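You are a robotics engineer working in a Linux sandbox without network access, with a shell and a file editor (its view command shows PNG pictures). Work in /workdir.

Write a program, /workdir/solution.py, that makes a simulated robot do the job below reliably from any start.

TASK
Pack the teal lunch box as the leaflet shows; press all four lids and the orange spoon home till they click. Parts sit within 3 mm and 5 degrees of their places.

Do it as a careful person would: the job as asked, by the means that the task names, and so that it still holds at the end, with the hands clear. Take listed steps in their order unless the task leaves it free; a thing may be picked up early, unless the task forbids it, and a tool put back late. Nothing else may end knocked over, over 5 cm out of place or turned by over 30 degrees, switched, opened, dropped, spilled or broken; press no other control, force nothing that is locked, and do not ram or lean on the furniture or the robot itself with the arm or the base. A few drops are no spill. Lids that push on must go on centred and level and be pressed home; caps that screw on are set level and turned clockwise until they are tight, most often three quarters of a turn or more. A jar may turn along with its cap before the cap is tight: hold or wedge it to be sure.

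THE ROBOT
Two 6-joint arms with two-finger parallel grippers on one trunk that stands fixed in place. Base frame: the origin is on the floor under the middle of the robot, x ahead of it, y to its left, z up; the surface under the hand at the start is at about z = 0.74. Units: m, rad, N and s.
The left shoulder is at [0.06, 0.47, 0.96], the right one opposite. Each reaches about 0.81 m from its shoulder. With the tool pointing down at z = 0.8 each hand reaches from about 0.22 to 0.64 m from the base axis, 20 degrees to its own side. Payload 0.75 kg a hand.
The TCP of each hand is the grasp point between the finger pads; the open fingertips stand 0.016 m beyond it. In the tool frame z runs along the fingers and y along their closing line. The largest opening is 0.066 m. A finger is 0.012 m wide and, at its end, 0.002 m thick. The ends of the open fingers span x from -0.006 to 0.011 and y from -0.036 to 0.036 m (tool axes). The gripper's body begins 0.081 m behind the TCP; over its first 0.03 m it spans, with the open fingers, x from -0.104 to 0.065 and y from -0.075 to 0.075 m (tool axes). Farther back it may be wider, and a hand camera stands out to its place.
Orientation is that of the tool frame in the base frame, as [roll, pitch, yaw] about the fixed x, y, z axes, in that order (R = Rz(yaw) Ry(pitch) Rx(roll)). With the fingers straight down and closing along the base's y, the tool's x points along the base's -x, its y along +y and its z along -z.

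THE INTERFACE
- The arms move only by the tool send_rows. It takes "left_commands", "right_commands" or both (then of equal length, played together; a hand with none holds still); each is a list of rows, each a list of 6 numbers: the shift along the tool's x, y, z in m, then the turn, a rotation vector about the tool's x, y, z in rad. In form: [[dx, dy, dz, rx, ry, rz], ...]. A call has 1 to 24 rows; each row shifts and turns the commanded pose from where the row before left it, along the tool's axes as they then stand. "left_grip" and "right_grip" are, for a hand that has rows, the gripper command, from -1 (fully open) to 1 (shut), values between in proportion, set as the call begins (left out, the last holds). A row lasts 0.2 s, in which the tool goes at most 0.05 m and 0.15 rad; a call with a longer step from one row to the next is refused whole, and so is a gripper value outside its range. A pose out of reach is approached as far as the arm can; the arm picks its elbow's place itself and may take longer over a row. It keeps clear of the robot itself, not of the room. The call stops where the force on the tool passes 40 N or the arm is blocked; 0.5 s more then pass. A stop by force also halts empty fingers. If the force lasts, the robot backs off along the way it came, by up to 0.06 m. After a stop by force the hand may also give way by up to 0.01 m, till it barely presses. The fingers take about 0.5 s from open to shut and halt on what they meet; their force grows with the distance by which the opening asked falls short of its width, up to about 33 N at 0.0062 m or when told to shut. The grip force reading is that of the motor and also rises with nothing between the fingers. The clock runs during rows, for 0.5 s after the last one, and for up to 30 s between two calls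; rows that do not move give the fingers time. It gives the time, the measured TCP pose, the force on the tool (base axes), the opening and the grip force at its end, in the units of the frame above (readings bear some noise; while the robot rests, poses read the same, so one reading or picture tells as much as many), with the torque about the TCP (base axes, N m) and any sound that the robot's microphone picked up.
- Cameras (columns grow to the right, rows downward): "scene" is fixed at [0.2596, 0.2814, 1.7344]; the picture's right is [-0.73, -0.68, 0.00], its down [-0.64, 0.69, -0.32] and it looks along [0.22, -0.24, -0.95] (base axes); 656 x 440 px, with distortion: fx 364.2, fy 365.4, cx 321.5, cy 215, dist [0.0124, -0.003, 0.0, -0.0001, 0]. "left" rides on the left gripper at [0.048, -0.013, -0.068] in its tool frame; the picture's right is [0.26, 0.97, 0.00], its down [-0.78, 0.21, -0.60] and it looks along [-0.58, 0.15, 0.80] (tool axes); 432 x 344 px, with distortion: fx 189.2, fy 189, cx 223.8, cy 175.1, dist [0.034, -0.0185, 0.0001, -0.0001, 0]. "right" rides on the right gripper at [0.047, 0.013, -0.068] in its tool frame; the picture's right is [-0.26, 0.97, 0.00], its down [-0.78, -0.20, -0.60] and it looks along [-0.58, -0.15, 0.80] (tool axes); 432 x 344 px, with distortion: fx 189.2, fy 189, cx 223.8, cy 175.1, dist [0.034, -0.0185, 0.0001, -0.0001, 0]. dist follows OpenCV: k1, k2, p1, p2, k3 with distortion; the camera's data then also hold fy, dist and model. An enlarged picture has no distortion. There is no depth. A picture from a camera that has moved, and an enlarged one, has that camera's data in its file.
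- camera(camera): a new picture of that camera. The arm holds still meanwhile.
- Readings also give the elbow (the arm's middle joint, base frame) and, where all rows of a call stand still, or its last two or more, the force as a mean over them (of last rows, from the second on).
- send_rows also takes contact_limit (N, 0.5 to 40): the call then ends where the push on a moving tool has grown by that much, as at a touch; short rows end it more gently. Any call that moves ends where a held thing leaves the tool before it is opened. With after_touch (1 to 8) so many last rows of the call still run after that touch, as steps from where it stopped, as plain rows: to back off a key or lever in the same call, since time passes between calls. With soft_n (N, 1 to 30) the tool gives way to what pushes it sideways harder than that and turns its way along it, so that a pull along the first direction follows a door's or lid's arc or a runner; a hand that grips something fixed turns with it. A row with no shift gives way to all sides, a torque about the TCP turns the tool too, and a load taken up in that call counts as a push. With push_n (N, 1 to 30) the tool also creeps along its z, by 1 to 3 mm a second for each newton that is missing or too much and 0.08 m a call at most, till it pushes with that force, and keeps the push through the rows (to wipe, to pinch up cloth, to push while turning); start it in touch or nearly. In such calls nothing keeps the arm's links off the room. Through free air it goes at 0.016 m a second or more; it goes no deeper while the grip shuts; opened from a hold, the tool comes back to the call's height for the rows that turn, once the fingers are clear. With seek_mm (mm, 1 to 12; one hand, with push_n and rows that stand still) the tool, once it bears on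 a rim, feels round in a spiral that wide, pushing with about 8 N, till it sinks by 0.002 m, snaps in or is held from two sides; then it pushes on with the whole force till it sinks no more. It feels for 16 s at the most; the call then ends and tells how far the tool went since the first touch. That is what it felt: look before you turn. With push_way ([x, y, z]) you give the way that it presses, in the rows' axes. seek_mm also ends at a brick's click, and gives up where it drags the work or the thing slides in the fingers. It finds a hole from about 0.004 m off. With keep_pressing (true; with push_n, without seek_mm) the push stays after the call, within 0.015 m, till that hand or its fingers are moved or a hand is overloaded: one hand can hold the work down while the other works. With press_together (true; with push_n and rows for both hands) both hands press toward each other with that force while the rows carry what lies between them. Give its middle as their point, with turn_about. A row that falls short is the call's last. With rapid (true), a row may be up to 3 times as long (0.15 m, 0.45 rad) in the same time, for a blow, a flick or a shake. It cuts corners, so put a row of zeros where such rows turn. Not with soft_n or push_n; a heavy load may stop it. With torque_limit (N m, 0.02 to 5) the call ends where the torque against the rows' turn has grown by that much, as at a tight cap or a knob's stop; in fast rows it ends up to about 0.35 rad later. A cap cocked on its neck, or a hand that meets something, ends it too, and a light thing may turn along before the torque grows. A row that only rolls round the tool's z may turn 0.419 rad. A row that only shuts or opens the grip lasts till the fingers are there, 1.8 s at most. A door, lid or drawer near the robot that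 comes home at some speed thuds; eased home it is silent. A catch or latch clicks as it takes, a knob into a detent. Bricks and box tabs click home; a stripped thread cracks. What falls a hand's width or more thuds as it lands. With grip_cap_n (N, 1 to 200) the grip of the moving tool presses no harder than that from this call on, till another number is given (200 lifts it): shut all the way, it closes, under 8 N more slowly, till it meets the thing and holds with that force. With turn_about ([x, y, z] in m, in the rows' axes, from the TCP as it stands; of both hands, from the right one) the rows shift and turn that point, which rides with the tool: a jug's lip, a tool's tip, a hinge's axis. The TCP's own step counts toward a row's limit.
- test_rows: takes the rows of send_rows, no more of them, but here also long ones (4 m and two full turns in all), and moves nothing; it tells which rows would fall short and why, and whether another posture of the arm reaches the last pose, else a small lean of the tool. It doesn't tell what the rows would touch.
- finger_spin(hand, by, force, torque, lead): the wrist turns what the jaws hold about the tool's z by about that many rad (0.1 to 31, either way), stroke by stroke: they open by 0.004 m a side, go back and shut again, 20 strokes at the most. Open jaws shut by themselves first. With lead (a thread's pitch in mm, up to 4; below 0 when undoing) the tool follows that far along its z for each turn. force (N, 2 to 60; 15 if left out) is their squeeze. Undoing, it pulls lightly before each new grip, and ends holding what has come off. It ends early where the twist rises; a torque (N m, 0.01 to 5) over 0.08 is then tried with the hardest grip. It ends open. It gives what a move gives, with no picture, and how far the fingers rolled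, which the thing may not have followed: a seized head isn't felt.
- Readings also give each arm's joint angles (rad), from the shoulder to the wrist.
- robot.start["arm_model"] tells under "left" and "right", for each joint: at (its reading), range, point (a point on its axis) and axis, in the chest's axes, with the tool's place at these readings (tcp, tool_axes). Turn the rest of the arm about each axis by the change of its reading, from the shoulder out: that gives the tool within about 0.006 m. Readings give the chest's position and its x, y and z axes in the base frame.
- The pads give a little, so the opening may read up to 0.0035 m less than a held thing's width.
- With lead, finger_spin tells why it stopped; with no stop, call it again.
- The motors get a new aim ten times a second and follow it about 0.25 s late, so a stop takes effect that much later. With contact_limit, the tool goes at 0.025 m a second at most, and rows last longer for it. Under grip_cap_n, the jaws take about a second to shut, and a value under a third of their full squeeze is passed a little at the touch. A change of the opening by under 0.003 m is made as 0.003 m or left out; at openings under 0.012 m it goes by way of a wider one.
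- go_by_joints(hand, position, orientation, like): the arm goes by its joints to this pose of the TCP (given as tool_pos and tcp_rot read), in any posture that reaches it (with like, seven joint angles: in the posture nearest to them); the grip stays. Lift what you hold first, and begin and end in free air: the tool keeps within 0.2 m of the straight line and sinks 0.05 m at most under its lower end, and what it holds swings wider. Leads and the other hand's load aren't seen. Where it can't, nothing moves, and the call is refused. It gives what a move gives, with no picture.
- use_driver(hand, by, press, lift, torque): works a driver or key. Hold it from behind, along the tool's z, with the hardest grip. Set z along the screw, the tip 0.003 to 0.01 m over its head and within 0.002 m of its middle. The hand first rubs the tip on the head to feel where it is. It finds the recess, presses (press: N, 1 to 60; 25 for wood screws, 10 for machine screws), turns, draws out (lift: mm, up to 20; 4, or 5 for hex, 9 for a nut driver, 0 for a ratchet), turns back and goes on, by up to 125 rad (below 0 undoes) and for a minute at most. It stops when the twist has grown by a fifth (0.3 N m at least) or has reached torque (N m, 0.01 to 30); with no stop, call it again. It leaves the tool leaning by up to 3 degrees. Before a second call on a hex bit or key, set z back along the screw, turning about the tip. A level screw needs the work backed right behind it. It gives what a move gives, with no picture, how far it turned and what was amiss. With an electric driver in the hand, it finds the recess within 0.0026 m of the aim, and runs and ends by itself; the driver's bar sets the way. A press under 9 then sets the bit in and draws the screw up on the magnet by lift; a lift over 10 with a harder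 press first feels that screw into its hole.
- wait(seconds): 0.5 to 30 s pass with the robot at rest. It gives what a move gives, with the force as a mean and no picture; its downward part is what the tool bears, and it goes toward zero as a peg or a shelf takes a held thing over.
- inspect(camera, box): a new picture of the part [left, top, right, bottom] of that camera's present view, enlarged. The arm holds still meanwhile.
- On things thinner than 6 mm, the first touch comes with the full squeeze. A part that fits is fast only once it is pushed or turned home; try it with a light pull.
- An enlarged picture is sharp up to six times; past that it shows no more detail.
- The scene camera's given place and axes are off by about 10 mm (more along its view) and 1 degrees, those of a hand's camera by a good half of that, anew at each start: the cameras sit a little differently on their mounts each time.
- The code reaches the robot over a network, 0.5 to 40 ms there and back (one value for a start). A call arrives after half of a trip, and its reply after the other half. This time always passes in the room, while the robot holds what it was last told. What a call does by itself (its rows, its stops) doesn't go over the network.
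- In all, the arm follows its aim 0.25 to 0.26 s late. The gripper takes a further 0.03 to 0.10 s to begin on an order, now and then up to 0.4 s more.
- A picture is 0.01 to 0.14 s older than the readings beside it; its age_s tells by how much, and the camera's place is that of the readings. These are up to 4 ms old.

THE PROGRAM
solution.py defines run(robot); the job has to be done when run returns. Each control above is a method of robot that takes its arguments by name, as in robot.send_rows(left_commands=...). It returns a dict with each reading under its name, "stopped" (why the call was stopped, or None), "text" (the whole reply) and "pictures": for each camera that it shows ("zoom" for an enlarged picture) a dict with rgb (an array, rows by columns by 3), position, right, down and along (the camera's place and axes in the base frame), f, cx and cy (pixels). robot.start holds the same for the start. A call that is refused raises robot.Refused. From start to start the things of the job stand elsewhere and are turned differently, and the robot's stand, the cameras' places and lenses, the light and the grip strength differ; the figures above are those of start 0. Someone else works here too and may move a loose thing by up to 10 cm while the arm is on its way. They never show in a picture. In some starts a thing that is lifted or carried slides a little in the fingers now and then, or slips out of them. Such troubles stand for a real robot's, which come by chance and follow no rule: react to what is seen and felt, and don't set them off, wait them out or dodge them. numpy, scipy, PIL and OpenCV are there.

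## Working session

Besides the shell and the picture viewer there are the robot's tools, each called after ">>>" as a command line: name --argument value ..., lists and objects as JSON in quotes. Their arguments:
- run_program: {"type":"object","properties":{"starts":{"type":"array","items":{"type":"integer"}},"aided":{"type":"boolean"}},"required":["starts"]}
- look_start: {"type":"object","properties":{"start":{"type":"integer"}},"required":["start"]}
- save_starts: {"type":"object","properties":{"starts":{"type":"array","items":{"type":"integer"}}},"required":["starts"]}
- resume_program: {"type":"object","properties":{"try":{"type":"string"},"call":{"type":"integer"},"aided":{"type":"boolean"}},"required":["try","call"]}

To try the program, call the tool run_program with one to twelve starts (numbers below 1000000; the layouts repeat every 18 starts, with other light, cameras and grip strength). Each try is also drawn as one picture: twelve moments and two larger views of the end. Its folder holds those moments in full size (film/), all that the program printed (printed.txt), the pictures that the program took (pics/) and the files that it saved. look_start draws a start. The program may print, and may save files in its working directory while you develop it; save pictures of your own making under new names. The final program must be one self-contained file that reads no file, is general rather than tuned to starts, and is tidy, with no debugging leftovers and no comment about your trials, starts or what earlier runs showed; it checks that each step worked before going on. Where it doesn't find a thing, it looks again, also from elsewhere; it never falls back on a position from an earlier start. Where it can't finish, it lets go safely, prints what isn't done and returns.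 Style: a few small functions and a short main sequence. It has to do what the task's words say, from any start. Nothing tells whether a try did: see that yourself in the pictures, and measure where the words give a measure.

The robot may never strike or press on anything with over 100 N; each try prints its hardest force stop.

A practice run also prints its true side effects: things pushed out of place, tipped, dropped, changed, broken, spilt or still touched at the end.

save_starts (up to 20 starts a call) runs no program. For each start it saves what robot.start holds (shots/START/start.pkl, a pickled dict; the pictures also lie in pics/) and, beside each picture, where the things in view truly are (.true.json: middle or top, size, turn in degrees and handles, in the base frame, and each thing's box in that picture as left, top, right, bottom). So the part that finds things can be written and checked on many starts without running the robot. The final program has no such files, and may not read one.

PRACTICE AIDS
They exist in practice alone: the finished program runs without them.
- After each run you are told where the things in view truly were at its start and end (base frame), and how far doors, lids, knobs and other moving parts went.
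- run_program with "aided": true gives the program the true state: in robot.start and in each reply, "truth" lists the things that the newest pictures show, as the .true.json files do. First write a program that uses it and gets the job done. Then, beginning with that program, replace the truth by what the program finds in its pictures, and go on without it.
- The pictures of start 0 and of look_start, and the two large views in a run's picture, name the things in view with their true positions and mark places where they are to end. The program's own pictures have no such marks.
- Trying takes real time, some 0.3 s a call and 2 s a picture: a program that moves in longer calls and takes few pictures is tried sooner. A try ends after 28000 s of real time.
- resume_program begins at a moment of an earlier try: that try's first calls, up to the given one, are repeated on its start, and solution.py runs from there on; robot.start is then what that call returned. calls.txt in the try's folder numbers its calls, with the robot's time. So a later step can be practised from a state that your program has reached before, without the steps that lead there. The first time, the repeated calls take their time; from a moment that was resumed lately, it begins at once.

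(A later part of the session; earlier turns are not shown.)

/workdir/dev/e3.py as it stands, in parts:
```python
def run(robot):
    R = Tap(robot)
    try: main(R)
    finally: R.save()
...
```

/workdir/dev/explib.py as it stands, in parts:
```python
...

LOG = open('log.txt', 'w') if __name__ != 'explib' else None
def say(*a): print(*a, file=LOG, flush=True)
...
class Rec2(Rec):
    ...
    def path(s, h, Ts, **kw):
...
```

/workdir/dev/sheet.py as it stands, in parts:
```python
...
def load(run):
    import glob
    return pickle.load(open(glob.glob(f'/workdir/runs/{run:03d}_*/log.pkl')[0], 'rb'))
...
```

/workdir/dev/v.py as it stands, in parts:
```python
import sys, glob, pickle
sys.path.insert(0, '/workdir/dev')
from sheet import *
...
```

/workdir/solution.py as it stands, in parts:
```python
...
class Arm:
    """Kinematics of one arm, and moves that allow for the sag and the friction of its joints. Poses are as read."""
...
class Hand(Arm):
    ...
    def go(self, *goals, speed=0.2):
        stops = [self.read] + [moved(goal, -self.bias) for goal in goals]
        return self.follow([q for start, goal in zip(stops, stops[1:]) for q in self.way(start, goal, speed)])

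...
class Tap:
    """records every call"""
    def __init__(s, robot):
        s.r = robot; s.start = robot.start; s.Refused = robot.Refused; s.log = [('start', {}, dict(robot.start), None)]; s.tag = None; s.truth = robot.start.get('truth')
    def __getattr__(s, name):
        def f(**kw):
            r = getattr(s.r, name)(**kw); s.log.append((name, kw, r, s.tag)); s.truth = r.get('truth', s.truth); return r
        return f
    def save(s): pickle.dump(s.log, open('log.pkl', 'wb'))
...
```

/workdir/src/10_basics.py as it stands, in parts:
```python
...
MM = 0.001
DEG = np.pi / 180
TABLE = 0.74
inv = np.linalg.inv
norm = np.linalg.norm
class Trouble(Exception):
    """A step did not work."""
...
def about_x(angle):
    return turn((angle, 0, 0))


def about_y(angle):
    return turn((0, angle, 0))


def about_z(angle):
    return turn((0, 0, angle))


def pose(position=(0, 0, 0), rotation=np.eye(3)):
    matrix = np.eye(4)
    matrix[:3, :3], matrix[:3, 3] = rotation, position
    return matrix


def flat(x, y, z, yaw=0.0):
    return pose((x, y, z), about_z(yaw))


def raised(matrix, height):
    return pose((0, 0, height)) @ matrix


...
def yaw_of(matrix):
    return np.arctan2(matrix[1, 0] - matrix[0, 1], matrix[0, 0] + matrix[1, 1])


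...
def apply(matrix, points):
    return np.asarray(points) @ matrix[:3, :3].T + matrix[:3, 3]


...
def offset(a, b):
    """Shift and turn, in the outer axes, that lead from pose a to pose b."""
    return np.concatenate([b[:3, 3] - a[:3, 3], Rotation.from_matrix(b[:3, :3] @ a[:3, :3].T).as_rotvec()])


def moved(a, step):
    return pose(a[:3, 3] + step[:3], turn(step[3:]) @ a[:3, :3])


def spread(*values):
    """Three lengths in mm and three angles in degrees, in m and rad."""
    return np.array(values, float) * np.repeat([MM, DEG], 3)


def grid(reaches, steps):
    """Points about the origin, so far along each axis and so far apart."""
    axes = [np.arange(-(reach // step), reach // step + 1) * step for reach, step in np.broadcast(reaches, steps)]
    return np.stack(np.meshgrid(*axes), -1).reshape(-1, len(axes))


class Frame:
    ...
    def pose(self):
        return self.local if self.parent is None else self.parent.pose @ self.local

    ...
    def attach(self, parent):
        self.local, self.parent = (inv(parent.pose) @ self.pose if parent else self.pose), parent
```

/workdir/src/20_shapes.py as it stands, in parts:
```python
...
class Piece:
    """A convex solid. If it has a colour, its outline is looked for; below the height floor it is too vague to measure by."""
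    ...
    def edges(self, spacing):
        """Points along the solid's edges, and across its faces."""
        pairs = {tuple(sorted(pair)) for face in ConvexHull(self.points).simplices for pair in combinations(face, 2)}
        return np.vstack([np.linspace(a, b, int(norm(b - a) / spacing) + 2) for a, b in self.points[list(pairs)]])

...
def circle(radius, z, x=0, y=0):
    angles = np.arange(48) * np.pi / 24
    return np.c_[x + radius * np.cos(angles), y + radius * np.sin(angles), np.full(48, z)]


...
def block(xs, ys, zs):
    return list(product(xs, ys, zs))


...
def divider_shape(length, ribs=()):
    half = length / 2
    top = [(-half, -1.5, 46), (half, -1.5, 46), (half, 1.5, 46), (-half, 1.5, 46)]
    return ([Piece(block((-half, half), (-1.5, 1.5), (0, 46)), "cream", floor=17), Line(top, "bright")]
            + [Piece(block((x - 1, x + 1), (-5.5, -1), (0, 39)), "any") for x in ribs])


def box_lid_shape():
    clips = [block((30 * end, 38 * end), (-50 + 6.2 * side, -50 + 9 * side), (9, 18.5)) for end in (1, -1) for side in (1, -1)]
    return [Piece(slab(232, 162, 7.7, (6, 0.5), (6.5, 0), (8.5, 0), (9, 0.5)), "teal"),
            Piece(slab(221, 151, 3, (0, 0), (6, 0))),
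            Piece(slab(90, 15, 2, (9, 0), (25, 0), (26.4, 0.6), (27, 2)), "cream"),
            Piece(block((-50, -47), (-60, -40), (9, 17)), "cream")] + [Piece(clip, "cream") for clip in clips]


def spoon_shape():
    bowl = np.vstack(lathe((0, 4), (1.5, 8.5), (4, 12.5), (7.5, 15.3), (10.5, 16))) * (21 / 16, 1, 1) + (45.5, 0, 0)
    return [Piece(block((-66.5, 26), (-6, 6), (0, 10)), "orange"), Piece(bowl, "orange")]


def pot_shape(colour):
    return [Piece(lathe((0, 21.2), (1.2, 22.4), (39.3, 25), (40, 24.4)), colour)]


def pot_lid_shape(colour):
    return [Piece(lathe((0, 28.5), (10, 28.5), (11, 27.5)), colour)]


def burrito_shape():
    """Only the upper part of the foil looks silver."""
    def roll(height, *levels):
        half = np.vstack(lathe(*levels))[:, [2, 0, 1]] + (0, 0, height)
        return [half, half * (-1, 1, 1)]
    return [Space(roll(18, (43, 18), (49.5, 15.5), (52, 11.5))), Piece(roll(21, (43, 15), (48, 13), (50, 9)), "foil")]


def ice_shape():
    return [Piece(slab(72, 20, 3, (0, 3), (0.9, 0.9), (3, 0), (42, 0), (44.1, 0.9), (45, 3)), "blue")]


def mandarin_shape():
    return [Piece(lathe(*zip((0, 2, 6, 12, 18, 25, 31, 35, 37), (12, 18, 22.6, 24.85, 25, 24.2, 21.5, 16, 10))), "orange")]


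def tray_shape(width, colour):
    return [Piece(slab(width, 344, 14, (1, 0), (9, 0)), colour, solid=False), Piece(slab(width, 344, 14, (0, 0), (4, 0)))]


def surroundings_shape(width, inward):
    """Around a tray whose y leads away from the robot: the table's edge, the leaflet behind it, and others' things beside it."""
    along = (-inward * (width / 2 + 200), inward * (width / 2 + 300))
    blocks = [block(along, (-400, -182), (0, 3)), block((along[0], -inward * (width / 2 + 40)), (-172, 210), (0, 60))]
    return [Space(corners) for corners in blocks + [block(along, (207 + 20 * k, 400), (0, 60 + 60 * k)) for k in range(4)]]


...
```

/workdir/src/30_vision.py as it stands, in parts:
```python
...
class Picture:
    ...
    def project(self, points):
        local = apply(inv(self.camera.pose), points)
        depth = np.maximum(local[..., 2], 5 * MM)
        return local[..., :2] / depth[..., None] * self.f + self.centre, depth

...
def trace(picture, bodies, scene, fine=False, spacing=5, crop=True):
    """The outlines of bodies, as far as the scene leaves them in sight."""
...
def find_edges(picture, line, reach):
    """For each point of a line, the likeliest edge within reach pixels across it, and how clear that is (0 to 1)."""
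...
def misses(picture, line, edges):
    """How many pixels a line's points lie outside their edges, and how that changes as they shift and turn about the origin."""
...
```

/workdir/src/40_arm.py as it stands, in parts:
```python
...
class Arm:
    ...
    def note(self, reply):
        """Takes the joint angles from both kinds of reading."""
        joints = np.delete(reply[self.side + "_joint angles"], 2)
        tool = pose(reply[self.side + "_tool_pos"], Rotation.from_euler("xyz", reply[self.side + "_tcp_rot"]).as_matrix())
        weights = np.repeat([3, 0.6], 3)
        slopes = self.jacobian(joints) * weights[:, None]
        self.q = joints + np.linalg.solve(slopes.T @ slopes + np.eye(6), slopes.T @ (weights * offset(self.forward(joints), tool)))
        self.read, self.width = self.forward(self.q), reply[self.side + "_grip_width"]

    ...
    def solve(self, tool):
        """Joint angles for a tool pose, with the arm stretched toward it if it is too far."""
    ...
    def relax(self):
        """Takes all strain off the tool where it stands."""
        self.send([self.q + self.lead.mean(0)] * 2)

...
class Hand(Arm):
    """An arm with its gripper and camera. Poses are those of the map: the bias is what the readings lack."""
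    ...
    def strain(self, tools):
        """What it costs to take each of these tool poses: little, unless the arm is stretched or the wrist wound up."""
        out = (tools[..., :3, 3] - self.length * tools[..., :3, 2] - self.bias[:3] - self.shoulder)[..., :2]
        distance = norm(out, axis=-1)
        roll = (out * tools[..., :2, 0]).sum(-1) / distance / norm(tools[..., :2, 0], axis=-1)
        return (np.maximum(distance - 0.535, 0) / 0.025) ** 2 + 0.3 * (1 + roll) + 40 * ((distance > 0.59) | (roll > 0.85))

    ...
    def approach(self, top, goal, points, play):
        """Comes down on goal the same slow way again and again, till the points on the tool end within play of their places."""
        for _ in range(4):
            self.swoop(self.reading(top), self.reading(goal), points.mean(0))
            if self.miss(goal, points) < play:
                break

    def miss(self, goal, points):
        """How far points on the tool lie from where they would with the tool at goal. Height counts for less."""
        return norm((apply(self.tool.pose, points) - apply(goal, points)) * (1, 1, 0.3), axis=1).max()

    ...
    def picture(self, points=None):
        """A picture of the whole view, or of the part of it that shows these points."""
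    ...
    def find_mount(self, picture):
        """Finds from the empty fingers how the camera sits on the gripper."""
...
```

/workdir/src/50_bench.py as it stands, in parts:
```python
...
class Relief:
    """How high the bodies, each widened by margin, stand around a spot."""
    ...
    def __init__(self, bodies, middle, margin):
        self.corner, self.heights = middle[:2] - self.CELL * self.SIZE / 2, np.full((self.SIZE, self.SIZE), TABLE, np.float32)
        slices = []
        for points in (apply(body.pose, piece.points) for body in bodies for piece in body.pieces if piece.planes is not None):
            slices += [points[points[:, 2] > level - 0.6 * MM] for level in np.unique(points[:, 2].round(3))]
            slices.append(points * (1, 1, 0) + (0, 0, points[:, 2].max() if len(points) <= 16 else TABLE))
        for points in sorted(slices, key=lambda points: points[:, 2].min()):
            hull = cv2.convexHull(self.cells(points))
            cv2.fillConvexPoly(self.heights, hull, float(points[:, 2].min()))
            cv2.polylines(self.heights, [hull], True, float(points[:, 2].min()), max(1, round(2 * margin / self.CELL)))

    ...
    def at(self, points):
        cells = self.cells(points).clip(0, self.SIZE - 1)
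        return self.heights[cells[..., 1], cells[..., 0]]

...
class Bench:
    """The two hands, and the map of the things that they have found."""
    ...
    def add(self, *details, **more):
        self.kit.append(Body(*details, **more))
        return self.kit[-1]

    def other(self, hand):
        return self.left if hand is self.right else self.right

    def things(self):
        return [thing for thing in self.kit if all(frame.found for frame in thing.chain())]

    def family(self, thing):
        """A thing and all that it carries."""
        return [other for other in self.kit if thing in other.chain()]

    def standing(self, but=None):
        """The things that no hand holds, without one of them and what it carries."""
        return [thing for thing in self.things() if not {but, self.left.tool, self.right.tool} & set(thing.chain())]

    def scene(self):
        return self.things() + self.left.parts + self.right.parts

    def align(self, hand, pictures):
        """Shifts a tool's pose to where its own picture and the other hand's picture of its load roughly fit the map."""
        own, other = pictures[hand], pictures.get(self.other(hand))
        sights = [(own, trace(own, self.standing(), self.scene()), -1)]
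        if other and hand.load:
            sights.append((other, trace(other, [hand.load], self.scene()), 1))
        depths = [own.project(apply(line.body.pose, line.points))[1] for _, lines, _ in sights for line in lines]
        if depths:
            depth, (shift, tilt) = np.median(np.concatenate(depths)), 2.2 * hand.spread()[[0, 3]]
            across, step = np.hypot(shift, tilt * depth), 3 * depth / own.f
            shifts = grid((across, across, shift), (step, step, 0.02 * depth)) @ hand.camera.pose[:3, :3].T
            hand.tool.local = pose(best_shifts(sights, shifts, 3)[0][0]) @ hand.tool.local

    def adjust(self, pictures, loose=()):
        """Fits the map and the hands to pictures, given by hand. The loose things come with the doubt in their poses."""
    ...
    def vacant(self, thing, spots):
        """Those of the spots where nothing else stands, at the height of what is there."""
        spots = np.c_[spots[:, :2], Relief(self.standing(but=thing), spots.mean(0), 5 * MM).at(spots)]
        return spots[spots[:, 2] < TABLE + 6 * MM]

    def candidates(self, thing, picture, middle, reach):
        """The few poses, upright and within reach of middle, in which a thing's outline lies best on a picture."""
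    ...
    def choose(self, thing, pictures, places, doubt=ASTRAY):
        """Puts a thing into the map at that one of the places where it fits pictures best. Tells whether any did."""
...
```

```bash
cd /workdir; python3 - <<'EOF'
s=open('/workdir/src/50_bench.py').read()
s=s.replace('''            slices.append(points * (1, 1, 0) + (0, 0, points[:, 2].max() if len(points) <= 16 else TABLE))
''','')
open('/workdir/src/50_bench.py','w').write(s)
EOF
cat > src/60_plan.py <<'EOF'


# ---------------------------------------------------------------- choosing grips, and a stand for the box

UNFIT = 40  # a plan that costs this much can't be carried out


class Grips:
    """Ways to hold a thing: tool poses in its frame, and their costs. Each spot is x, y, z, yaw and a cost."""

    def __init__(self, width, spots, leans=(0, 12, 24, 35), rolls=((0, 0),)):
        tools, costs = [], []
        for (x, y, z, yaw, cost), lean, (roll, extra) in product(spots, leans, rolls):
            rotation = about_z(yaw * DEG) @ about_x(roll * DEG) @ about_y(np.pi - lean * DEG)
            tools.append(pose(np.array([x, y, z + 4.8 * np.sin(lean * DEG)]) * MM - rotation @ TIP, rotation))
            costs.append(cost + extra + (lean / 28) ** 2)
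        self.width, self.tools, self.costs = width * MM, np.array(tools), np.array(costs)
        self.wide, self.loose = min(max(width + 14, 20) * MM, WIDE_OPEN), max(width + 3, 13) * MM

    def around(self, thing, place):
        """The tool poses on a thing at this place, by grip and by the thing's symmetries."""
        return place @ thing.symmetries @ self.tools[:, None]


@dataclass(eq=False)
class Job:
    """One part to pack. Its seat is a pose on its host; the gates are poses on the way in, from the seat."""
    thing: Body
    hand: Hand
    host: Body
    seat: np.ndarray
    grips: Grips
    gates: tuple
    play: float = 1.2 * MM  # how closely the first gate has to be met
    drop: float = 1 * MM  # from how high above its seat it may be let go
    squeeze: float = 200
    clicks: bool = False

    @property
    def place(self):
        return self.host.pose @ self.seat


def crowding(bodies, tools, hull, drop):
    """What it costs that the gripper comes close to bodies, and how far above these tool poses it has to stay."""
    middle = tools[..., :3, 3].reshape(-1, 3).mean(0)
    rise, near = (Relief(bodies, middle, margin).depth(tools, hull).clip(0) for margin in (0.7 * MM, 3.5 * MM))
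    return 2 * (rise / drop) ** 2 + UNFIT * (rise > drop) + np.minimum((near - rise) / (8 * MM), 2), rise


def pick_costs(bench, job):
    tools = job.grips.around(job.thing, job.thing.pose)
    cost, _ = crowding(bench.standing(but=job.thing), tools, job.hand.hull(job.grips.wide), 1.5 * MM)
    return tools, cost + job.hand.strain(tools) + job.grips.costs[:, None]


def place_costs(bench, job, tools):
    cost, rise = crowding(bench.standing(but=job.thing), tools, job.hand.hull(job.grips.loose), job.drop)
    return cost, rise


def choose_grip(bench, job):
    """The grip that serves best both to take a thing and to put it in, with the thing's frame turned to suit."""
    _, taking = pick_costs(bench, job)
    tools = job.grips.around(job.thing, job.place)
    totals = taking + (place_costs(bench, job, tools)[0] + job.hand.strain(tools)).min(1, keepdims=True)
    grip, symmetry = np.unravel_index(totals.argmin(), totals.shape)
    if totals.min() >= UNFIT:
        raise Trouble("no grip reaches both the thing and its place")
    job.thing.local = job.thing.local @ job.thing.symmetries[symmetry]
    return job.grips.tools[grip]


def choose_seat(bench, job):
    """Which way round a held thing goes in best, and how far above its seat the fingers have to let go."""
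    tools = job.place @ job.thing.symmetries @ inv(job.thing.local)
    cost, rise = place_costs(bench, job, tools)
    best = (cost + job.hand.strain(tools)).argmin()
    return job.thing.symmetries[best], min(rise[best], job.drop)


def rehearse(bench, jobs):
    """Packs the box in thought. Gives for each job its tool poses in the box's frame, and their costs apart from the reach."""
    before, options = [(job.thing.local, job.thing.parent) for job in jobs], []
    for job in jobs:
        tools = job.grips.around(job.thing, job.place)
        costs = pick_costs(bench, job)[1].min(1, keepdims=True) + place_costs(bench, job, tools)[0]
        options.append((inv(bench.box.pose) @ tools[costs < UNFIT], costs[costs < UNFIT]))
        job.thing.local, job.thing.parent = job.seat, job.host
    for job, (local, parent) in zip(jobs, before):
        job.thing.local, job.thing.parent = local, parent
    return options


def free_stands(bench):
    """The poses to which the box can be slid in a straight way, its present one first."""
    box, relief = bench.box, Relief(bench.standing(but=bench.box), bench.box.pose[:3, 3], 7 * MM)
    steps = grid((0.22, 0.09, 90 * DEG), (0.012, 0.008, 6 * DEG))
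    steps, rim = steps[steps[:, 0] < 0.03], Piece(block((-113, 113), (-78, 78), (2, 3))).edges(20 * MM)
    for share in (1, 0.8, 0.6, 0.4, 0.2):
        stands = np.tile(box.pose, (len(steps), 1, 1))
        stands[:, :2, 3] += share * steps[:, :2]
        stands[:, :3, :3] = Rotation.from_euler("z", share * steps[:, 2:]).as_matrix() @ box.pose[:3, :3]
        steps = steps[relief.depth(stands, rim * (0.93 + 0.07 * share, 0.93 + 0.07 * share, 1)) < 0]
    return np.array([moved(box.pose, np.array([x, y, 0, 0, 0, yaw])) for x, y, yaw in [(0, 0, 0), *steps]])


def choose_stand(bench, jobs):
    """A better stand for the box, with the hand and the grip to slide it there; None if it stands well enough."""
    box, stands = bench.box, free_stands(bench)
    totals = np.zeros(len(stands))
    for job, (tools, costs) in zip(jobs, rehearse(bench, jobs)):
        best = np.min([np.full(len(stands), UNFIT)] + [cost + job.hand.strain(stands @ tool) for tool, cost in zip(tools, costs)], 0)
        totals += best if job is jobs[0] else 0.5 * np.minimum(best, 15)
    tools, slides = box.pose @ WALL_GRIPS.tools, []
    costs = WALL_GRIPS.costs + crowding(bench.standing(but=box) + bench.family(box)[1:], tools, bench.left.hull(0.016), 2 * MM)[0]
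    for hand in bench.hands:
        ways = costs + hand.strain(tools) + hand.strain(stands[:, None] @ WALL_GRIPS.tools)
        effort = 3 + ways.min(1) + np.abs([yaw_of(stand @ inv(box.pose)) for stand in stands])
        best = (totals + effort).argmin()
        slides.append((totals[best] + effort[best], effort[best], hand, WALL_GRIPS.tools[ways[best].argmin()], stands[best]))
    total, effort, *slide = min(slides, key=lambda entry: entry[0])
    return slide if total < totals[0] and effort < UNFIT else None


WALL_GRIPS = Grips(3, [(x, y, 48, yaw, 0) for x in (-75, -35, 75) for y in (-77.5, 77.5) for yaw in (0, 180)]
                   + [(x, y, 48, yaw, 0) for x in (-112.5, 112.5) for y in (-40, 48) for yaw in (90, 270)])
EOF
cat > src/70_work.py <<'EOF'


# ---------------------------------------------------------------- moving and looking

VIEWS = ((0.55, 65, 0), (0.42, 72, 25), (0.42, 55, -25), (0.45, 85, 0))  # distance, elevation and bearing


def above(bench, hand, tool, margin, gap):
    """That tool pose over the given one in which hand and load stay gap above all that is within margin of them."""
    depth = Relief(bench.standing(), tool[:3, 3], margin).depth(tool, hand.hull())
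    return raised(tool, max(depth + gap, 0))


def travel(bench, hand, goal):
    """Goes to goal over the top of all things."""
    ceiling = max([TABLE + 0.06] + [apply(thing.pose, thing.points)[:, 2].max() for thing in bench.standing() if thing.radius < 0.3])
    hull = hand.hull()
    start, end = (raised(tool, max(ceiling + 0.025 - apply(tool, hull)[:, 2].min(), 0)) for tool in (hand.tool.pose, goal))
    hand.go(start, end, goal, speed=FAST)


def watch(bench, hand):
    """Takes a hand aside, to where its camera has the box in view."""
    goal = hand.view(bench.box.pose[:3, 3] + (0, 0, 0.05), 0.43, 38)
    if norm(offset(hand.tool.pose, goal)[:3]) > 0.035:
        travel(bench, hand, goal)


def snap(bench, hands, *things):
    """Pictures by these hands; one that is far from the things takes a close-up of them."""
    points = np.vstack([apply(thing.pose, thing.points) for thing in things])
    return {hand: hand.picture(points if norm(points.mean(0) - hand.tool.pose[:3, 3]) > 0.2 else None) for hand in hands}


def seek(bench, hand, things, middle, reach, holders=()):
    """Looks for things around middle from one viewpoint after another. Holders gives likely places, by a thing's name."""
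    if bench.box.found:
        watch(bench, bench.other(hand))
    for view in VIEWS:
        if all(thing.found for thing in things):
            break
        travel(bench, hand, hand.view(middle, *view))
        if not hand.mount_known:
            hand.find_mount(hand.picture())
        pictures = {hand: hand.picture(middle + grid((reach, reach, 0), reach))}
        bench.adjust(pictures)
        for thing in things:
            likely = [place for place in dict(holders).get(thing.name, ()) if len(bench.vacant(thing, place[None, :3, 3]))]
            if not thing.found and not bench.choose(thing, pictures, likely):
                bench.choose(thing, pictures, bench.candidates(thing, pictures[hand], middle, reach))
    return all(thing.found for thing in things)


def find_again(bench, thing):
    """Looks for a thing that is not where the map has it: nearby first, then farther around."""
    thing.attach(None)
    thing.found, middle = False, thing.pose[:3, 3] * (1, 1, 0) + (0, 0, TABLE)
    hand = min(bench.hands, key=lambda hand: norm(hand.shoulder - middle) + (hand.load is not None))
    hand.grip(WIDE_OPEN)
    if not any(seek(bench, hand, [thing], middle, reach) for reach in (0.14, 0.3)):
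        raise Trouble(f"the {thing.name} is not to be found")


# ---------------------------------------------------------------- handling things

def take(bench, hand, thing, grip, grips, squeeze=200):
    """Grips a thing, after two looks from close by."""
    watch(bench, bench.other(hand))
    hand.grip(WIDE_OPEN)
    travel(bench, hand, above(bench, hand, thing.pose @ grip, 25 * MM, 25 * MM))
    tips = TIP + np.array([(0, -0.5, 0), (0, 0.5, 0)]) * grips.width
    for _ in range(2):
        pictures = snap(bench, [hand], thing)
        matches = bench.adjust(pictures, {thing: spread(3, 3, 0, 0, 0, 3)})
        if matches[thing].share < 0.4:
            hand.go(raised(hand.tool.pose, 0.03))
            find_again(bench, thing)
            raise Trouble(f"the {thing.name} had been moved")
        gate = above(bench, hand, thing.pose @ grip, 7 * MM, 6 * MM)
        if hand.miss(gate, tips) > 1.2 * MM:
            hand.approach(raised(gate, 12 * MM), gate, tips, 1.2 * MM)
    hand.grip(grips.wide)
    if not hand.lower(thing.pose @ grip):
        raise Trouble(f"the fingers met something on their way down to the {thing.name}")
    hand.grip(0, squeeze)
    if not -5 * MM < hand.width - grips.width < 4 * MM:
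        raise Trouble(f"the fingers did not close on the {thing.name} as they should")


def let_go(bench, hand, grips):
    """Opens the fingers a little, and draws them straight up till they are clear."""
    hand.relax()
    hand.grip(grips.loose)
    hand.load = None
    hand.go(above(bench, hand, hand.tool.pose, 10 * MM, 20 * MM))


def stand_box(bench, jobs):
    """Slides the box by its wall to where both hands reach their places in it, unless it stands there."""
    box, slide = bench.box, choose_stand(bench, jobs)
    if slide:
        hand, grip, stand = slide
        take(bench, hand, box, grip, WALL_GRIPS)
        box.attach(hand.tool)
        try:
            hand.go(stand @ inv(box.local))
        finally:
            box.local, box.parent = flat(*box.pose[:2, 3], TABLE, yaw_of(box.pose)), None
        let_go(bench, hand, WALL_GRIPS)
        find_again(bench, box)


def fetch(bench, job):
    """Takes a thing and lifts it clear."""
    hand, thing = job.hand, job.thing
    grip = choose_grip(bench, job)
    take(bench, hand, thing, grip, job.grips, job.squeeze)
    thing.attach(hand.tool)
    x, _, z = (inv(thing.local) @ inv(grip))[:3, 3] * 0
    thing.local[1, 3] = inv(grip)[1, 3]
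    hand.load = thing
    hand.go(raised(hand.tool.pose, 25 * MM), speed=SLOW)


def check_load(bench, job):
    """Sees how the held thing and its host lie to each other."""
    thing, host = job.thing, job.host
    pictures = snap(bench, bench.hands, bench.box, thing)
    matches = bench.adjust(pictures, {bench.box: spread(3, 3, 0, 0, 0, 2)})
    return matches


def deliver(bench, job):
    """Brings the held thing to its first gate, lowers it through the others on to its seat, and lets go."""
    hand, thing = job.hand, job.thing
    way_round, rise = choose_seat(bench, job)
    foot = thing.points[thing.points[:, 2] < thing.points[:, 2].min() + 2 * MM]

    def tool(step):
        return job.place @ step @ way_round @ inv(thing.local)

    travel(bench, hand, above(bench, hand, tool(job.gates[0]), 25 * MM, 25 * MM))
    check_load(bench, job)
    for gate in (raised(job.gates[0], (above(bench, hand, tool(job.gates[0]), 6 * MM, 6 * MM) - tool(job.gates[0]))[2, 3]), job.gates[0]):
        for _ in range(3):
            top = above(bench, hand, raised(tool(gate), 12 * MM), 12 * MM, 8 * MM)
            hand.approach(top, tool(gate), apply(thing.local, foot), job.play)
            check_load(bench, job)
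            if gate is not job.gates[0] or hand.miss(tool(gate), apply(thing.local, foot)) < 1.4 * job.play:
                break
    seated = hand.lower(*(tool(gate) for gate in job.gates[1:]), tool(pose((0, 0, rise - 1.5 * MM))))
    check_load(bench, job)
    if job.clicks:
        hand.press(30, thing.local[:3, 3])
    let_go(bench, hand, job.grips)
    thing.local, thing.parent = job.seat @ way_round, job.host
    hand.grip(WIDE_OPEN)
    bench.adjust(snap(bench, bench.hands, bench.box), {thing: spread(3, 3, 3, 3, 3, 3), bench.box: spread(3, 3, 0, 0, 0, 2)})
EOF
cat > src/80_jobs.py <<'EOF'


# ---------------------------------------------------------------- the leaflet

def list_jobs(bench):
    """The parts in the leaflet's order, with their places in the box. Its y leads to the side with the three rings."""
    box, left, right = bench.box, bench.left, bench.right
    rolls = ((0, 0), (5, 1), (-5, 1), (10, 5), (-10, 5))

    def along(z, *spots):
        return [(x, 0, z, yaw, cost) for x, cost in spots for yaw in (0, 180)]

    def divider(name, shape, seat, spots, gates, **symmetry):
        grips = Grips(3, along(30, *spots), (0, 12, 24, 35, 43), rolls)
        return Job(bench.add(name, shape, **symmetry), right, box, seat, grips, gates, play=0.7 * MM, drop=15 * MM)

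    jobs = [divider("long divider", divider_shape(221, (3, 9, 35, 41)), at(0, 12.5, 4.3), ((-20, 0), (-55, 0.8), (65, 1)),
                    (at(2, 0, 60, tilt=1.5), at(2, 0, 53.5, tilt=1.5), at(-1, 0, 53.5, tilt=1.5), at(0, 0, 44, tilt=1.5), at(z=36)), ends=2)]
    jobs += [divider("short divider", divider_shape(86), at(x, -32.5, 4.3, 90), ((0, 0), (16, 0.5), (-16, 0.5), (30, 1.5), (-30, 1.5)),
                     (at(2, 0, 56), at(2, 0, 50), at(-1, 0, 50), at(z=40)), period=180) for x in (6, 38)]
    pots = {colour: bench.add(f"{colour} {filling} pot", pot_shape(colour), 15)
            for colour, filling in (("green", "guacamole"), ("red", "salsa"), ("yellow", "queso"))}
    jobs += [Job(pot, left, box, at(x, 45, 4.3), Grips(48.5, [(0, 0, 25, 0, 0)]), (at(z=12),), drop=4 * MM)
             for pot, x in zip(pots.values(), (-70, 0, 70))]
    jobs += [Job(bench.add(f"{colour} pot lid", pot_lid_shape(colour), 15), left, pot, at(z=32), Grips(57, [(0, 0, 2.5, 0, 0)]),
                 (at(z=11),), play=0.8 * MM, clicks=True) for colour, pot in pots.items()]
    roll = Grips(36, [(x, 0, 15, 0, abs(x) / 30) for x in (-15, 0, 15)], rolls=[(a, abs(a) / 20) for a in range(-24, 25, 8)])
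    jobs += [Job(bench.add("foil burrito", burrito_shape(), 180), left, box, at(-53, y, 4.3), roll, (at(z=56),), drop=14 * MM, squeeze=5)
             for y in (-54.5, -11)]
    jobs += [Job(bench.add("blue ice pack", ice_shape(), 180), left, box, at(22, -33, 4.3, 90), Grips(20, [(0, 0, 37, 0, 0)]),
                 (at(z=50),), drop=10 * MM),
             Job(bench.add("mandarin", mandarin_shape(), 15), left, box, at(75, -33, 4.3), Grips(50, [(0, 0, 14, 0, 0)]),
                 (at(z=56),), drop=10 * MM, squeeze=6)]
    lid = bench.add("lunch box lid", box_lid_shape(), ends=2)
    return jobs + [Job(lid, right, box, at(z=52), Grips(15, along(12, (0, 0), (15, 1), (-15, 1)), rolls=rolls[:3]),
                       (at(z=9),), play=0.6 * MM, clicks=True),
                   Job(bench.add("orange spoon", spoon_shape()), right, lid, at(20.5, -50, 9),
                       Grips(12, along(1.5, (-20, 0), (-10, 0.5), (-30, 0.5)), rolls=rolls[:3]), (at(z=13),), play=0.7 * MM, clicks=True)]


def survey(bench, jobs):
    """Finds the box, the board and the tray, and the parts on these."""
    for hand, name, width, colour in ((bench.left, "board", 228, "wood"), (bench.right, "tray", 268, "dark")):
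        tray, parts = bench.add(name, tray_shape(width, colour), 180), [job.thing for job in jobs if job.hand is hand]
        if not any(seek(bench, hand, [tray, bench.box], np.array([0.47, -hand.sign * y, TABLE]), 0.3) for y in (0.15, 0.35, 0)):
            raise Trouble(f"the box or the {name} is not to be found")
        tray.local = max((tray.local @ turned for turned in tray.symmetries), key=lambda place: place[0, 1])
        surroundings = bench.add("surroundings", surroundings_shape(width, -hand.sign))
        surroundings.parent, surroundings.found = tray, True
        holders = {"long divider": [tray.pose @ at(0, 85, 4, yaw) for yaw in (0, 180)],
                   "short divider": [tray.pose @ at(x, 142, 4) for x in (60, -60)]}
        if not any(seek(bench, hand, parts, tray.pose[:3, 3], reach, holders) for reach in (0.18, 0.3)):
            raise Trouble("not found: " + ", ".join(part.name for part in parts if not part.found))
EOF
cat > dev/rec.py <<'EOF'


import pickle, time, os, traceback
np.set_printoptions(precision=2, suppress=True, linewidth=220)
LOG = open('log.txt', 'w'); U = spread(1, 1, 1, 1, 1, 1); TAP = None
def say(*a): print(f'[{len(TAP.log)} {TAP.time:.0f}]', *a, file=LOG, flush=True)
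class Tap:
    """records every call"""
    def __init__(s, robot):
        s.r = robot; s.start = robot.start; s.Refused = robot.Refused; s.log = [('start', {}, dict(robot.start), None)]; s.tag = None; s.truth = {}; s.time = 0; s.see(robot.start)
    def see(s, r):
        if r.get('truth'): s.truth = r['truth']
    def __getattr__(s, name):
        def f(**kw):
            r = getattr(s.r, name)(**kw); s.log.append((name, kw, r, s.tag)); s.see(r); s.time = r.get('time', s.time)
            odd = {k: v for k, v in r.items() if v is not None and not k.startswith(('left_', 'right_', 'chest')) and k not in ('text', 'truth', 'pictures', 'time')}
            if odd or any(w in r.get('text', '') for w in ('click', 'thud', 'sound', 'heard')): say('   !!', odd, [l for l in r['text'].split('\n') if any(w in l for w in ('click', 'thud', 'sound', 'heard'))])
            return r
        return f
    def save(s): pickle.dump(s.log, open('log.pkl', 'wb'))
def overlay(P, bodies, scene, k=2, reach=2, gamma=0.75):
    im = (255 * (np.clip(P.rgb, 0, 255) / 255) ** gamma).astype(np.uint8)
    im = cv2.resize(im, None, fx=k, fy=k, interpolation=cv2.INTER_CUBIC)
    for l in trace(P, bodies, scene, fine=True):
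        e, c = find_edges(P, l, reach); m = misses(P, l, e)[0]; px = P.project(apply(l.body.pose, l.points))[0]
        for u, mm, cc in zip(px, m, c):
            col = (0, 255, 0) if cc > 0 and abs(mm) < 0.6 else (255, 255, 0) if cc > 0 and abs(mm) < 1.3 else (255, 0, 0) if cc > 0 else (255, 0, 255)
            cv2.circle(im, tuple(np.round(((u + .5) * k - .5) * 8).astype(int)), 9, col, -1, cv2.LINE_AA, 3)
    return im
def short(n): return ''.join(w[:3] for w in n.split())
def state(b):
    fr = b.kit + [f for h in b.hands for f in (h.tool, h.camera)]
    return dict(frames=[(f.local.copy(), fr.index(f.parent) if f.parent else None, f.found) for f in fr], names=[t.name for t in b.kit],
                hands=[dict(bias=h.bias.copy(), doubt=h.doubt, q=h.q.copy(), width=h.width, load=b.kit.index(h.load) if h.load else None, lead=h.lead.copy(), command=h.command.copy(), mount_known=h.mount_known) for h in b.hands])
STATES = []
def versus(b, thing, host):
    """map and truth: thing in the host's frame"""
    def true(t):
        c = [x for x in TAP.truth if x['name'] == t.name]
        if not c: return None
        x = min(c, key=lambda x: norm(t.pose[:2, 3] - x['centre'][:2])); return flat(*x['centre'], x['yaw'] * DEG)
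    a, h = true(thing), true(host)
    if a is None or h is None: return ''
    m = inv(h) @ a
    return f'true {m[:3, 3] / MM} yaw {yaw_of(m) / DEG:.1f}'
def spy():
    g = globals(); adjust = Bench.adjust
    def adjust2(b, pictures, loose=()):
        before = {h: h.tool.local for h in pictures}; n = len(TAP.log); STATES.append((n, TAP.tag, [h.side for h in pictures], {b.kit.index(k): v for k, v in dict(loose).items()}, state(b)))
        M = adjust(b, pictures, loose)
        say('  look', *[f'{h.side[0]} {offset(before[h], h.tool.local) / U}' for h in pictures], ' '.join(f'{short(t.name)}:{m.share:.2f}/{m.count}' for t, m in M.items() if m.count > 9))
        for h, P in pictures.items():
            cv2.imwrite(f'v{n:04d}{h.side[0]}.jpg', overlay(P, b.things() + h.fingers, b.scene())[..., ::-1])
            if h.load: say('    in hand', h.load.local[:3, 3] / MM, Rotation.from_matrix(h.load.local[:3, :3]).as_euler('xyz') / DEG, ' in box', offset(np.eye(4), inv(b.box.pose) @ h.load.pose) / U, versus(b, h.load, b.box))
        return M
    Bench.adjust = adjust2
    swoop = Arm.swoop
    def swoop2(h, top, goal, spot):
        swoop(h, top, goal, spot); say('  swoop', offset(goal @ pose(spot), h.read @ pose(spot)) / U, 'dq', (h.q - h.solve(goal)) * 1000)
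    Arm.swoop = swoop2
    lower = Hand.lower
    def lower2(h, *goals):
        ok = lower(h, *goals); say('  lower', ok, offset(goals[-1], h.tool.pose) / U); return ok
    Hand.lower = lower2
    press = Arm.press
    def press2(h, *a, **k):
        r = h.read; n = len(TAP.log); ok = press(h, *a, **k); say('  press', ok, offset(r, h.read) / U, [(np.round((np.array(x[2][h.side + '_tool_pos']) - r[:3, 3]) / MM, 1).tolist(), x[2][h.side + '_force']) for x in TAP.log[n:]]); return ok
    Arm.press = press2
    grip = Hand.grip
    def grip2(h, w, *a):
        grip(h, w, *a); say(f'  grip {h.side[0]} {w / MM:.1f} -> {h.width / MM:.1f}', TAP.log[-1][2][h.side + '_grip_force'])
    Hand.grip = grip2
    def traced(name, show):
        f = g[name]
        def f2(*a, **k):
            say(name, *[x.thing.name if isinstance(x, Job) else getattr(x, 'name', getattr(x, 'side', '')) for x in a[1:]]); t = time.process_time()
            r = f(*a, **k)
            if show: say(' ', name, '->', show(r, *a), f'cpu {time.process_time() - t:.1f}')
            return r
        g[name] = f2
    def eul(m): return f'{apply(m, TIP) / MM} {Rotation.from_matrix(m[:3, :3] @ about_y(np.pi)).as_euler("yxz") / DEG}'
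    for name, show in dict(seek=lambda r, *a: r, find_again=None, fetch=None, deliver=None, choose_grip=lambda r, *a: eul(r), choose_seat=lambda r, *a: (round(yaw_of(r[0]) / DEG), round(r[1] / MM, 1)),
                           choose_stand=lambda r, b, *a: (b.box.pose[:2, 3] / MM, round(yaw_of(b.box.pose) / DEG), r and (r[0].side, eul(r[1]), r[2][:2, 3] / MM, round(yaw_of(r[2]) / DEG)))).items():
        if name in g: traced(name, show)
def run(robot):
    global TAP
    TAP = Tap(robot); spy()
    try: main(TAP)
    except Exception: say(traceback.format_exc())
    finally: TAP.save(); pickle.dump(STATES, open('states.pkl', 'wb')); say('cpu', time.process_time())
EOF
cat > dev/e8.py <<'EOF'
def main(R):
    b = Bench(R); jobs = list_jobs(b)
    survey(b, jobs)
    for t in b.things(): say(t.name, t.pose[:3, 3] / MM, round(yaw_of(t.pose) / DEG, 1))
    stand_box(b, jobs)
    choose_stand(b, jobs)
    for job in jobs[:1]:
        R.tag = job.thing.name
        fetch(b, job); deliver(b, job)
        say('END', offset(job.seat, job.thing.local) / U, versus(b, job.thing, b.box))
EOF
./mk dev/e8.py; cat > dev/w.py <<'EOF'
# offline helpers on top of the real sources
import sys, glob, pickle, time, json, os
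sys.path.insert(0, '/workdir/dev')
from sheet import load, pic, mosaic, sheet
for f in sorted(glob.glob('/workdir/src/*.py')): exec(compile(open(f).read(), f, 'exec'))
exec(open('/workdir/dev/rec.py').read().replace("open('log.txt', 'w')", "sys.stdout").replace('def run(', 'def run_('))
def given(p): return pose(p['position'], Rotation.from_matrix(np.array([p['right'], p['down'], p['along']]).T).as_matrix())
draw = overlay
def ms(M): return ' '.join(f'{short(b.name)}:{m.share:.2f}/{m.count}' for b, m in M.items() if m.count)
def eul(m): return f'{apply(m, TIP) / MM} {Rotation.from_matrix(m[:3, :3] @ about_y(np.pi)).as_euler("yxz") / DEG}'
def true_bench(s):
    """a bench with the map filled from the truth of a saved start"""
    class F: start = pickle.load(open(f'/workdir/shots/{s}/start.pkl', 'rb'))
    tr = json.load(open(glob.glob(f'/workdir/shots/{s}/pics/*scene.true.json')[0])); tr = tr if isinstance(tr, list) else tr.get('things', tr)
    b = Bench(F); jobs = list_jobs(b); tr = list(tr)
    for t in b.kit:
        x = next(x for x in tr if x['name'] == t.name); tr.remove(x)
        t.local = flat(*x['centre'][:2], TABLE + .004 * (t is not b.box), x['yaw'] * DEG); t.found = True
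    tray = b.add('tray', tray_shape(268, 'dark'), 180); tray.local = jobs[0].thing.local @ at(0, -83, -4)
    board = b.add('board', tray_shape(228, 'wood'), 180)
    board.local = tray.local @ at(-533, 0, 0)
    for t, w, i in ((tray, 268, -1), (board, 228, 1)):
        t.found = True; u = b.add('surroundings', surroundings_shape(w, i)); u.parent, u.found = t, True
    return b, jobs
EOF
./p <<'EOF'
from w import *
for s in range(18):
    b,jobs=true_bench(s); t=time.process_time()
    r=choose_stand(b,jobs)
    print(s,b.box.pose[:2,3]/MM,round(yaw_of(b.box.pose)/DEG), r and (r[0].side,eul(r[1]),r[2][:2,3]/MM,round(yaw_of(r[2])/DEG)),'%.1f'%(time.process_time()-t))
    if r: b.box.local=r[2]
    print('   ',[round(float((c+j.hand.strain(b.box.pose@T)).min()),1) if len(c) else None for j,(T,c) in zip(jobs,rehearse(b,jobs))])
EOF
```

```text
0 [475.  -5.] -90 ('left', '[-75.  -77.5  48. ] [-0.  0. -0.]', array([331.,  -5.]), -84) 1.8
    [0.5, 1.5, 0.5, None, 0.9, None, 0.3, 0.2, 2.1, 3.5, None, 1.6, 2.9, 0.3, 0.2]
1 [480.  -1.] -92 ('left', '[-75.  -77.5  48. ] [-0.  0. -0.]', array([312.,  -1.]), -86) 2.0
    [0.5, 0.6, 0.4, 3.2, 0.9, None, 0.3, 0.2, 1.2, 3.5, None, 1.5, 2.5, 0.2, 0.2]
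2 [473.  42.] -84 ('left', '[-35.  -77.5  48. ] [-0.  0. -0.]', array([353.,  34.]), -96) 1.9
    [1.0, 1.2, 0.4, 0.5, 0.3, 1.1, 0.3, 0.2, 1.0, 3.6, None, 1.3, 1.7, 0.5, 0.3]
3 [532. 136.] -93 ('left', '[-112.5  -40.    48. ] [-0.  0. 90.]', array([388., 104.]), -87) 1.8
    [2.7, 111.4, 8.2, 1.1, 0.9, 1.0, 0.3, 0.0, 0.2, 3.6, None, 1.9, 1.4, 3.1, 1.8]
4 [501. 148.] -34 ('left', '[-35.  -77.5  48. ] [-0.  0. -0.]', array([321., 124.]), -88) 1.8
    [2.0, 8.0, 3.0, 3.1, 1.7, 1.0, 0.3, 0.1, 0.3, 3.7, None, 1.8, 1.4, 1.8, 1.3]
5 [522.  10.] -91 ('left', '[-75.  -77.5  49. ] [-12.   0.  -0.]', array([366.,  -6.]), -85) 1.8
    [0.7, 3.5, 2.0, 1.9, 1.8, 48.7, 0.3, 0.7, 4.0, 3.6, None, 2.7, 3.6, 0.5, 0.2]
6 [475.  -5.] -90 ('right', '[ 75.  -77.5  48. ] [ -0.   0. 180.]', array([367.,  11.]), -96) 1.6
    [1.0, 1.1, 0.4, 1.1, 0.5, 2.9, 0.3, 0.3, 1.6, 3.6, None, 1.5, 3.0, 0.4, 0.4]
7 [470. -15.] 19 ('right', '[-112.5  -40.    48. ] [-0.  0. 90.]', array([374.,  25.]), -5) 2.0
    [2.3, 1.3, 0.6, 2.7, 0.2, 0.5, 0.3, 0.0, 0.6, 3.5, None, 2.4, 3.6, 1.9, 0.7]
8 [531.  94.] -101 ('left', '[-112.5  -40.    48. ] [-0.  0. 90.]', array([387.,  78.]), -89) 1.7
    [2.0, 6.6, 2.4, 1.1, 0.2, 1.0, 0.3, 0.1, 0.8, 3.6, 5.0, 1.7, 1.4, 1.8, 1.0]
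9 [483.   3.] -92 ('right', '[ 75.  -77.5  48. ] [ -0.   0. 180.]', array([351.,   3.]), -92) 1.7
    [0.5, 1.0, 0.4, 1.1, 0.4, 3.3, 0.3, 0.2, 1.7, 3.5, None, 2.1, 3.0, 0.4, 0.2]
10 [506. -13.] 177 ('right', '[75.  77.5 48. ] [ -0.   0. 180.]', array([362.,  11.]), -99) 1.7
    [1.0, 0.7, 0.4, 0.8, 0.4, 2.3, 0.3, 0.3, 1.3, 3.6, None, 1.4, 2.8, 0.3, 0.4]
11 [475.  15.] -3 ('left', '[-112.5   48.    48. ] [ -0.   0. -90.]', array([379.,  -1.]), 3) 1.6
    [0.9, 0.5, 0.5, 0.6, 0.0, 0.4, 0.3, 0.0, 0.6, 3.6, None, 2.6, 5.6, 0.9, 0.5]
12 [475.  45.] -90 ('left', '[-35.  -77.5  48. ] [-0.  0. -0.]', array([319.,  21.]), -90) 1.6
    [0.5, 1.3, 0.4, 3.2, 1.8, None, 0.3, 0.2, 0.8, 3.5, None, 1.3, 1.6, 0.4, 0.2]
13 [534.  87.] -87 ('left', '[-35.  -77.5  48. ] [-0.  0. -0.]', array([378.,  55.]), -87) 1.5
    [1.5, 8.3, 4.0, None, None, None, 0.4, 0.2, 0.8, 3.6, None, 1.9, 1.7, 1.2, 0.8]
14 [486.  -3.] 170 ('left', '[ 75.  -77.5  49. ] [-12.   0. 180.]', array([354., -11.]), 86) 1.7
    [0.5, 1.2, 2.0, 3.0, 0.3, 0.6, 1.0, 0.1, 0.3, 4.4, None, 1.6, 1.6, 0.7, 0.7]
15 [492. -14.] 169 ('left', '[112.5 -40.   48. ] [ -0.   0. -90.]', array([396.,  -6.]), 85) 1.6
    [0.7, 1.6, 3.6, 3.3, 0.3, 0.6, 1.4, 0.3, 0.3, 5.0, None, 2.6, 1.6, 0.8, 1.3]
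16 [475. 145.] -90 ('left', '[-112.5   48.    48. ] [-0.  0. 90.]', array([367., 137.]), -84) 1.5
    [2.9, 11.8, 4.6, 0.6, 0.2, 0.5, 0.3, 0.1, 0.2, 3.7, None, 1.3, 1.4, 4.9, 2.2]
17 [480.  41.] 14 ('left', '[-112.5   48.    48. ] [ -0.   0. -90.]', array([372.,   9.]), 8) 1.9
    [0.9, 1.0, 0.7, 0.5, 0.2, 0.4, 0.3, 0.0, 0.5, 3.7, None, 2.0, 4.3, 1.0, 0.6]
```

View /workdir/start0/pics/000_scene.png

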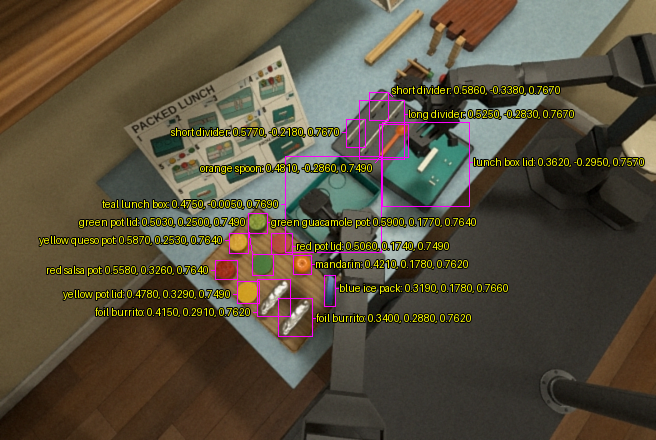

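```bash
cd /workdir; python3 - <<'EOF'
import json,glob
tr=json.load(open(glob.glob('shots/0/pics/*scene.true.json')[0]))
print(type(tr)); 
for x in (tr if isinstance(tr,list) else tr['things']): print(x)
EOF
ls start0/pics runs/011_start3
```

```text
<class 'dict'>
{'name': 'teal lunch box', 'centre': [0.475, -0.005, 0.769], 'size': [0.228, 0.158, 0.058], 'yaw': -90.0, 'tilt': 0, 'foot_top_z': [0.74, 0.798], 'box': [285, 156, 381, 252]}
{'name': 'long divider', 'centre': [0.525, -0.283, 0.767], 'size': [0.221, 0.007, 0.046], 'yaw': -85.0, 'tilt': 0, 'foot_top_z': [0.744, 0.79], 'box': [359, 100, 404, 159]}
{'name': 'short divider', 'centre': [0.577, -0.218, 0.767], 'size': [0.086, 0.003, 0.046], 'yaw': -85.0, 'tilt': 0, 'foot_top_z': [0.744, 0.79], 'box': [346, 119, 365, 147]}
{'name': 'short divider', 'centre': [0.586, -0.338, 0.767], 'size': [0.086, 0.003, 0.046], 'yaw': -85.0, 'tilt': 0, 'foot_top_z': [0.744, 0.79], 'box': [369, 92, 388, 120]}
{'name': 'green guacamole pot', 'centre': [0.59, 0.177, 0.764], 'size': [0.05, 0.05, 0.04], 'yaw': 2.0, 'tilt': 0, 'foot_top_z': [0.744, 0.784], 'box': [248, 213, 267, 233]}
{'name': 'red salsa pot', 'centre': [0.558, 0.326, 0.764], 'size': [0.05, 0.05, 0.04], 'yaw': 115.0, 'tilt': 0, 'foot_top_z': [0.744, 0.784], 'box': [215, 260, 237, 279]}
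{'name': 'yellow queso pot', 'centre': [0.587, 0.253, 0.764], 'size': [0.05, 0.05, 0.04], 'yaw': 2.0, 'tilt': 0, 'foot_top_z': [0.744, 0.784], 'box': [229, 233, 248, 253]}
{'name': 'foil burrito', 'centre': [0.415, 0.291, 0.762], 'size': [0.104, 0.036, 0.036], 'yaw': -88.0, 'tilt': 0, 'foot_top_z': [0.744, 0.78], 'box': [257, 279, 290, 316]}
{'name': 'foil burrito', 'centre': [0.34, 0.288, 0.762], 'size': [0.104, 0.036, 0.036], 'yaw': -88.0, 'tilt': 0, 'foot_top_z': [0.744, 0.78], 'box': [278, 298, 312, 336]}
{'name': 'blue ice pack', 'centre': [0.319, 0.178, 0.766], 'size': [0.072, 0.02, 0.045], 'yaw': 125.0, 'tilt': 0, 'foot_top_z': [0.744, 0.789], 'box': [324, 275, 335, 306]}
{'name': 'mandarin', 'centre': [0.421, 0.178, 0.762], 'size': [0.05, 0.05, 0.037], 'yaw': 2.0, 'tilt': 0, 'foot_top_z': [0.744, 0.781], 'box': [293, 255, 311, 274]}
{'name': 'green pot lid', 'centre': [0.503, 0.25, 0.749], 'size': [0.057, 0.057, 0.011], 'yaw': 2.0, 'tilt': 0, 'foot_top_z': [0.744, 0.755], 'box': [252, 254, 273, 275]}
{'name': 'red pot lid', 'centre': [0.506, 0.174, 0.749], 'size': [0.057, 0.057, 0.011], 'yaw': 2.0, 'tilt': 0, 'foot_top_z': [0.744, 0.755], 'box': [271, 233, 292, 254]}
{'name': 'yellow pot lid', 'centre': [0.478, 0.329, 0.749], 'size': [0.057, 0.057, 0.011], 'yaw': -84.0, 'tilt': 0, 'foot_top_z': [0.744, 0.755], 'box': [237, 281, 259, 303]}
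{'name': 'lunch box lid', 'centre': [0.362, -0.295, 0.757], 'size': [0.232, 0.162, 0.027], 'yaw': -85.0, 'tilt': 0, 'foot_top_z': [0.744, 0.771], 'box': [382, 122, 469, 206]}
{'name': 'orange spoon', 'centre': [0.481, -0.286, 0.749], 'size': [0.133, 0.032, 0.011], 'yaw': -85.0, 'tilt': 0, 'foot_top_z': [0.744, 0.755], 'box': [379, 124, 408, 157]}
runs/011_start3:
calls.txt
film
film.png
log.pkl
log.txt
pics
printed.txt
solution.py

start0/pics:
000_left.json
000_left.png
000_right.json
000_right.png
000_scene.json
000_scene.png
```

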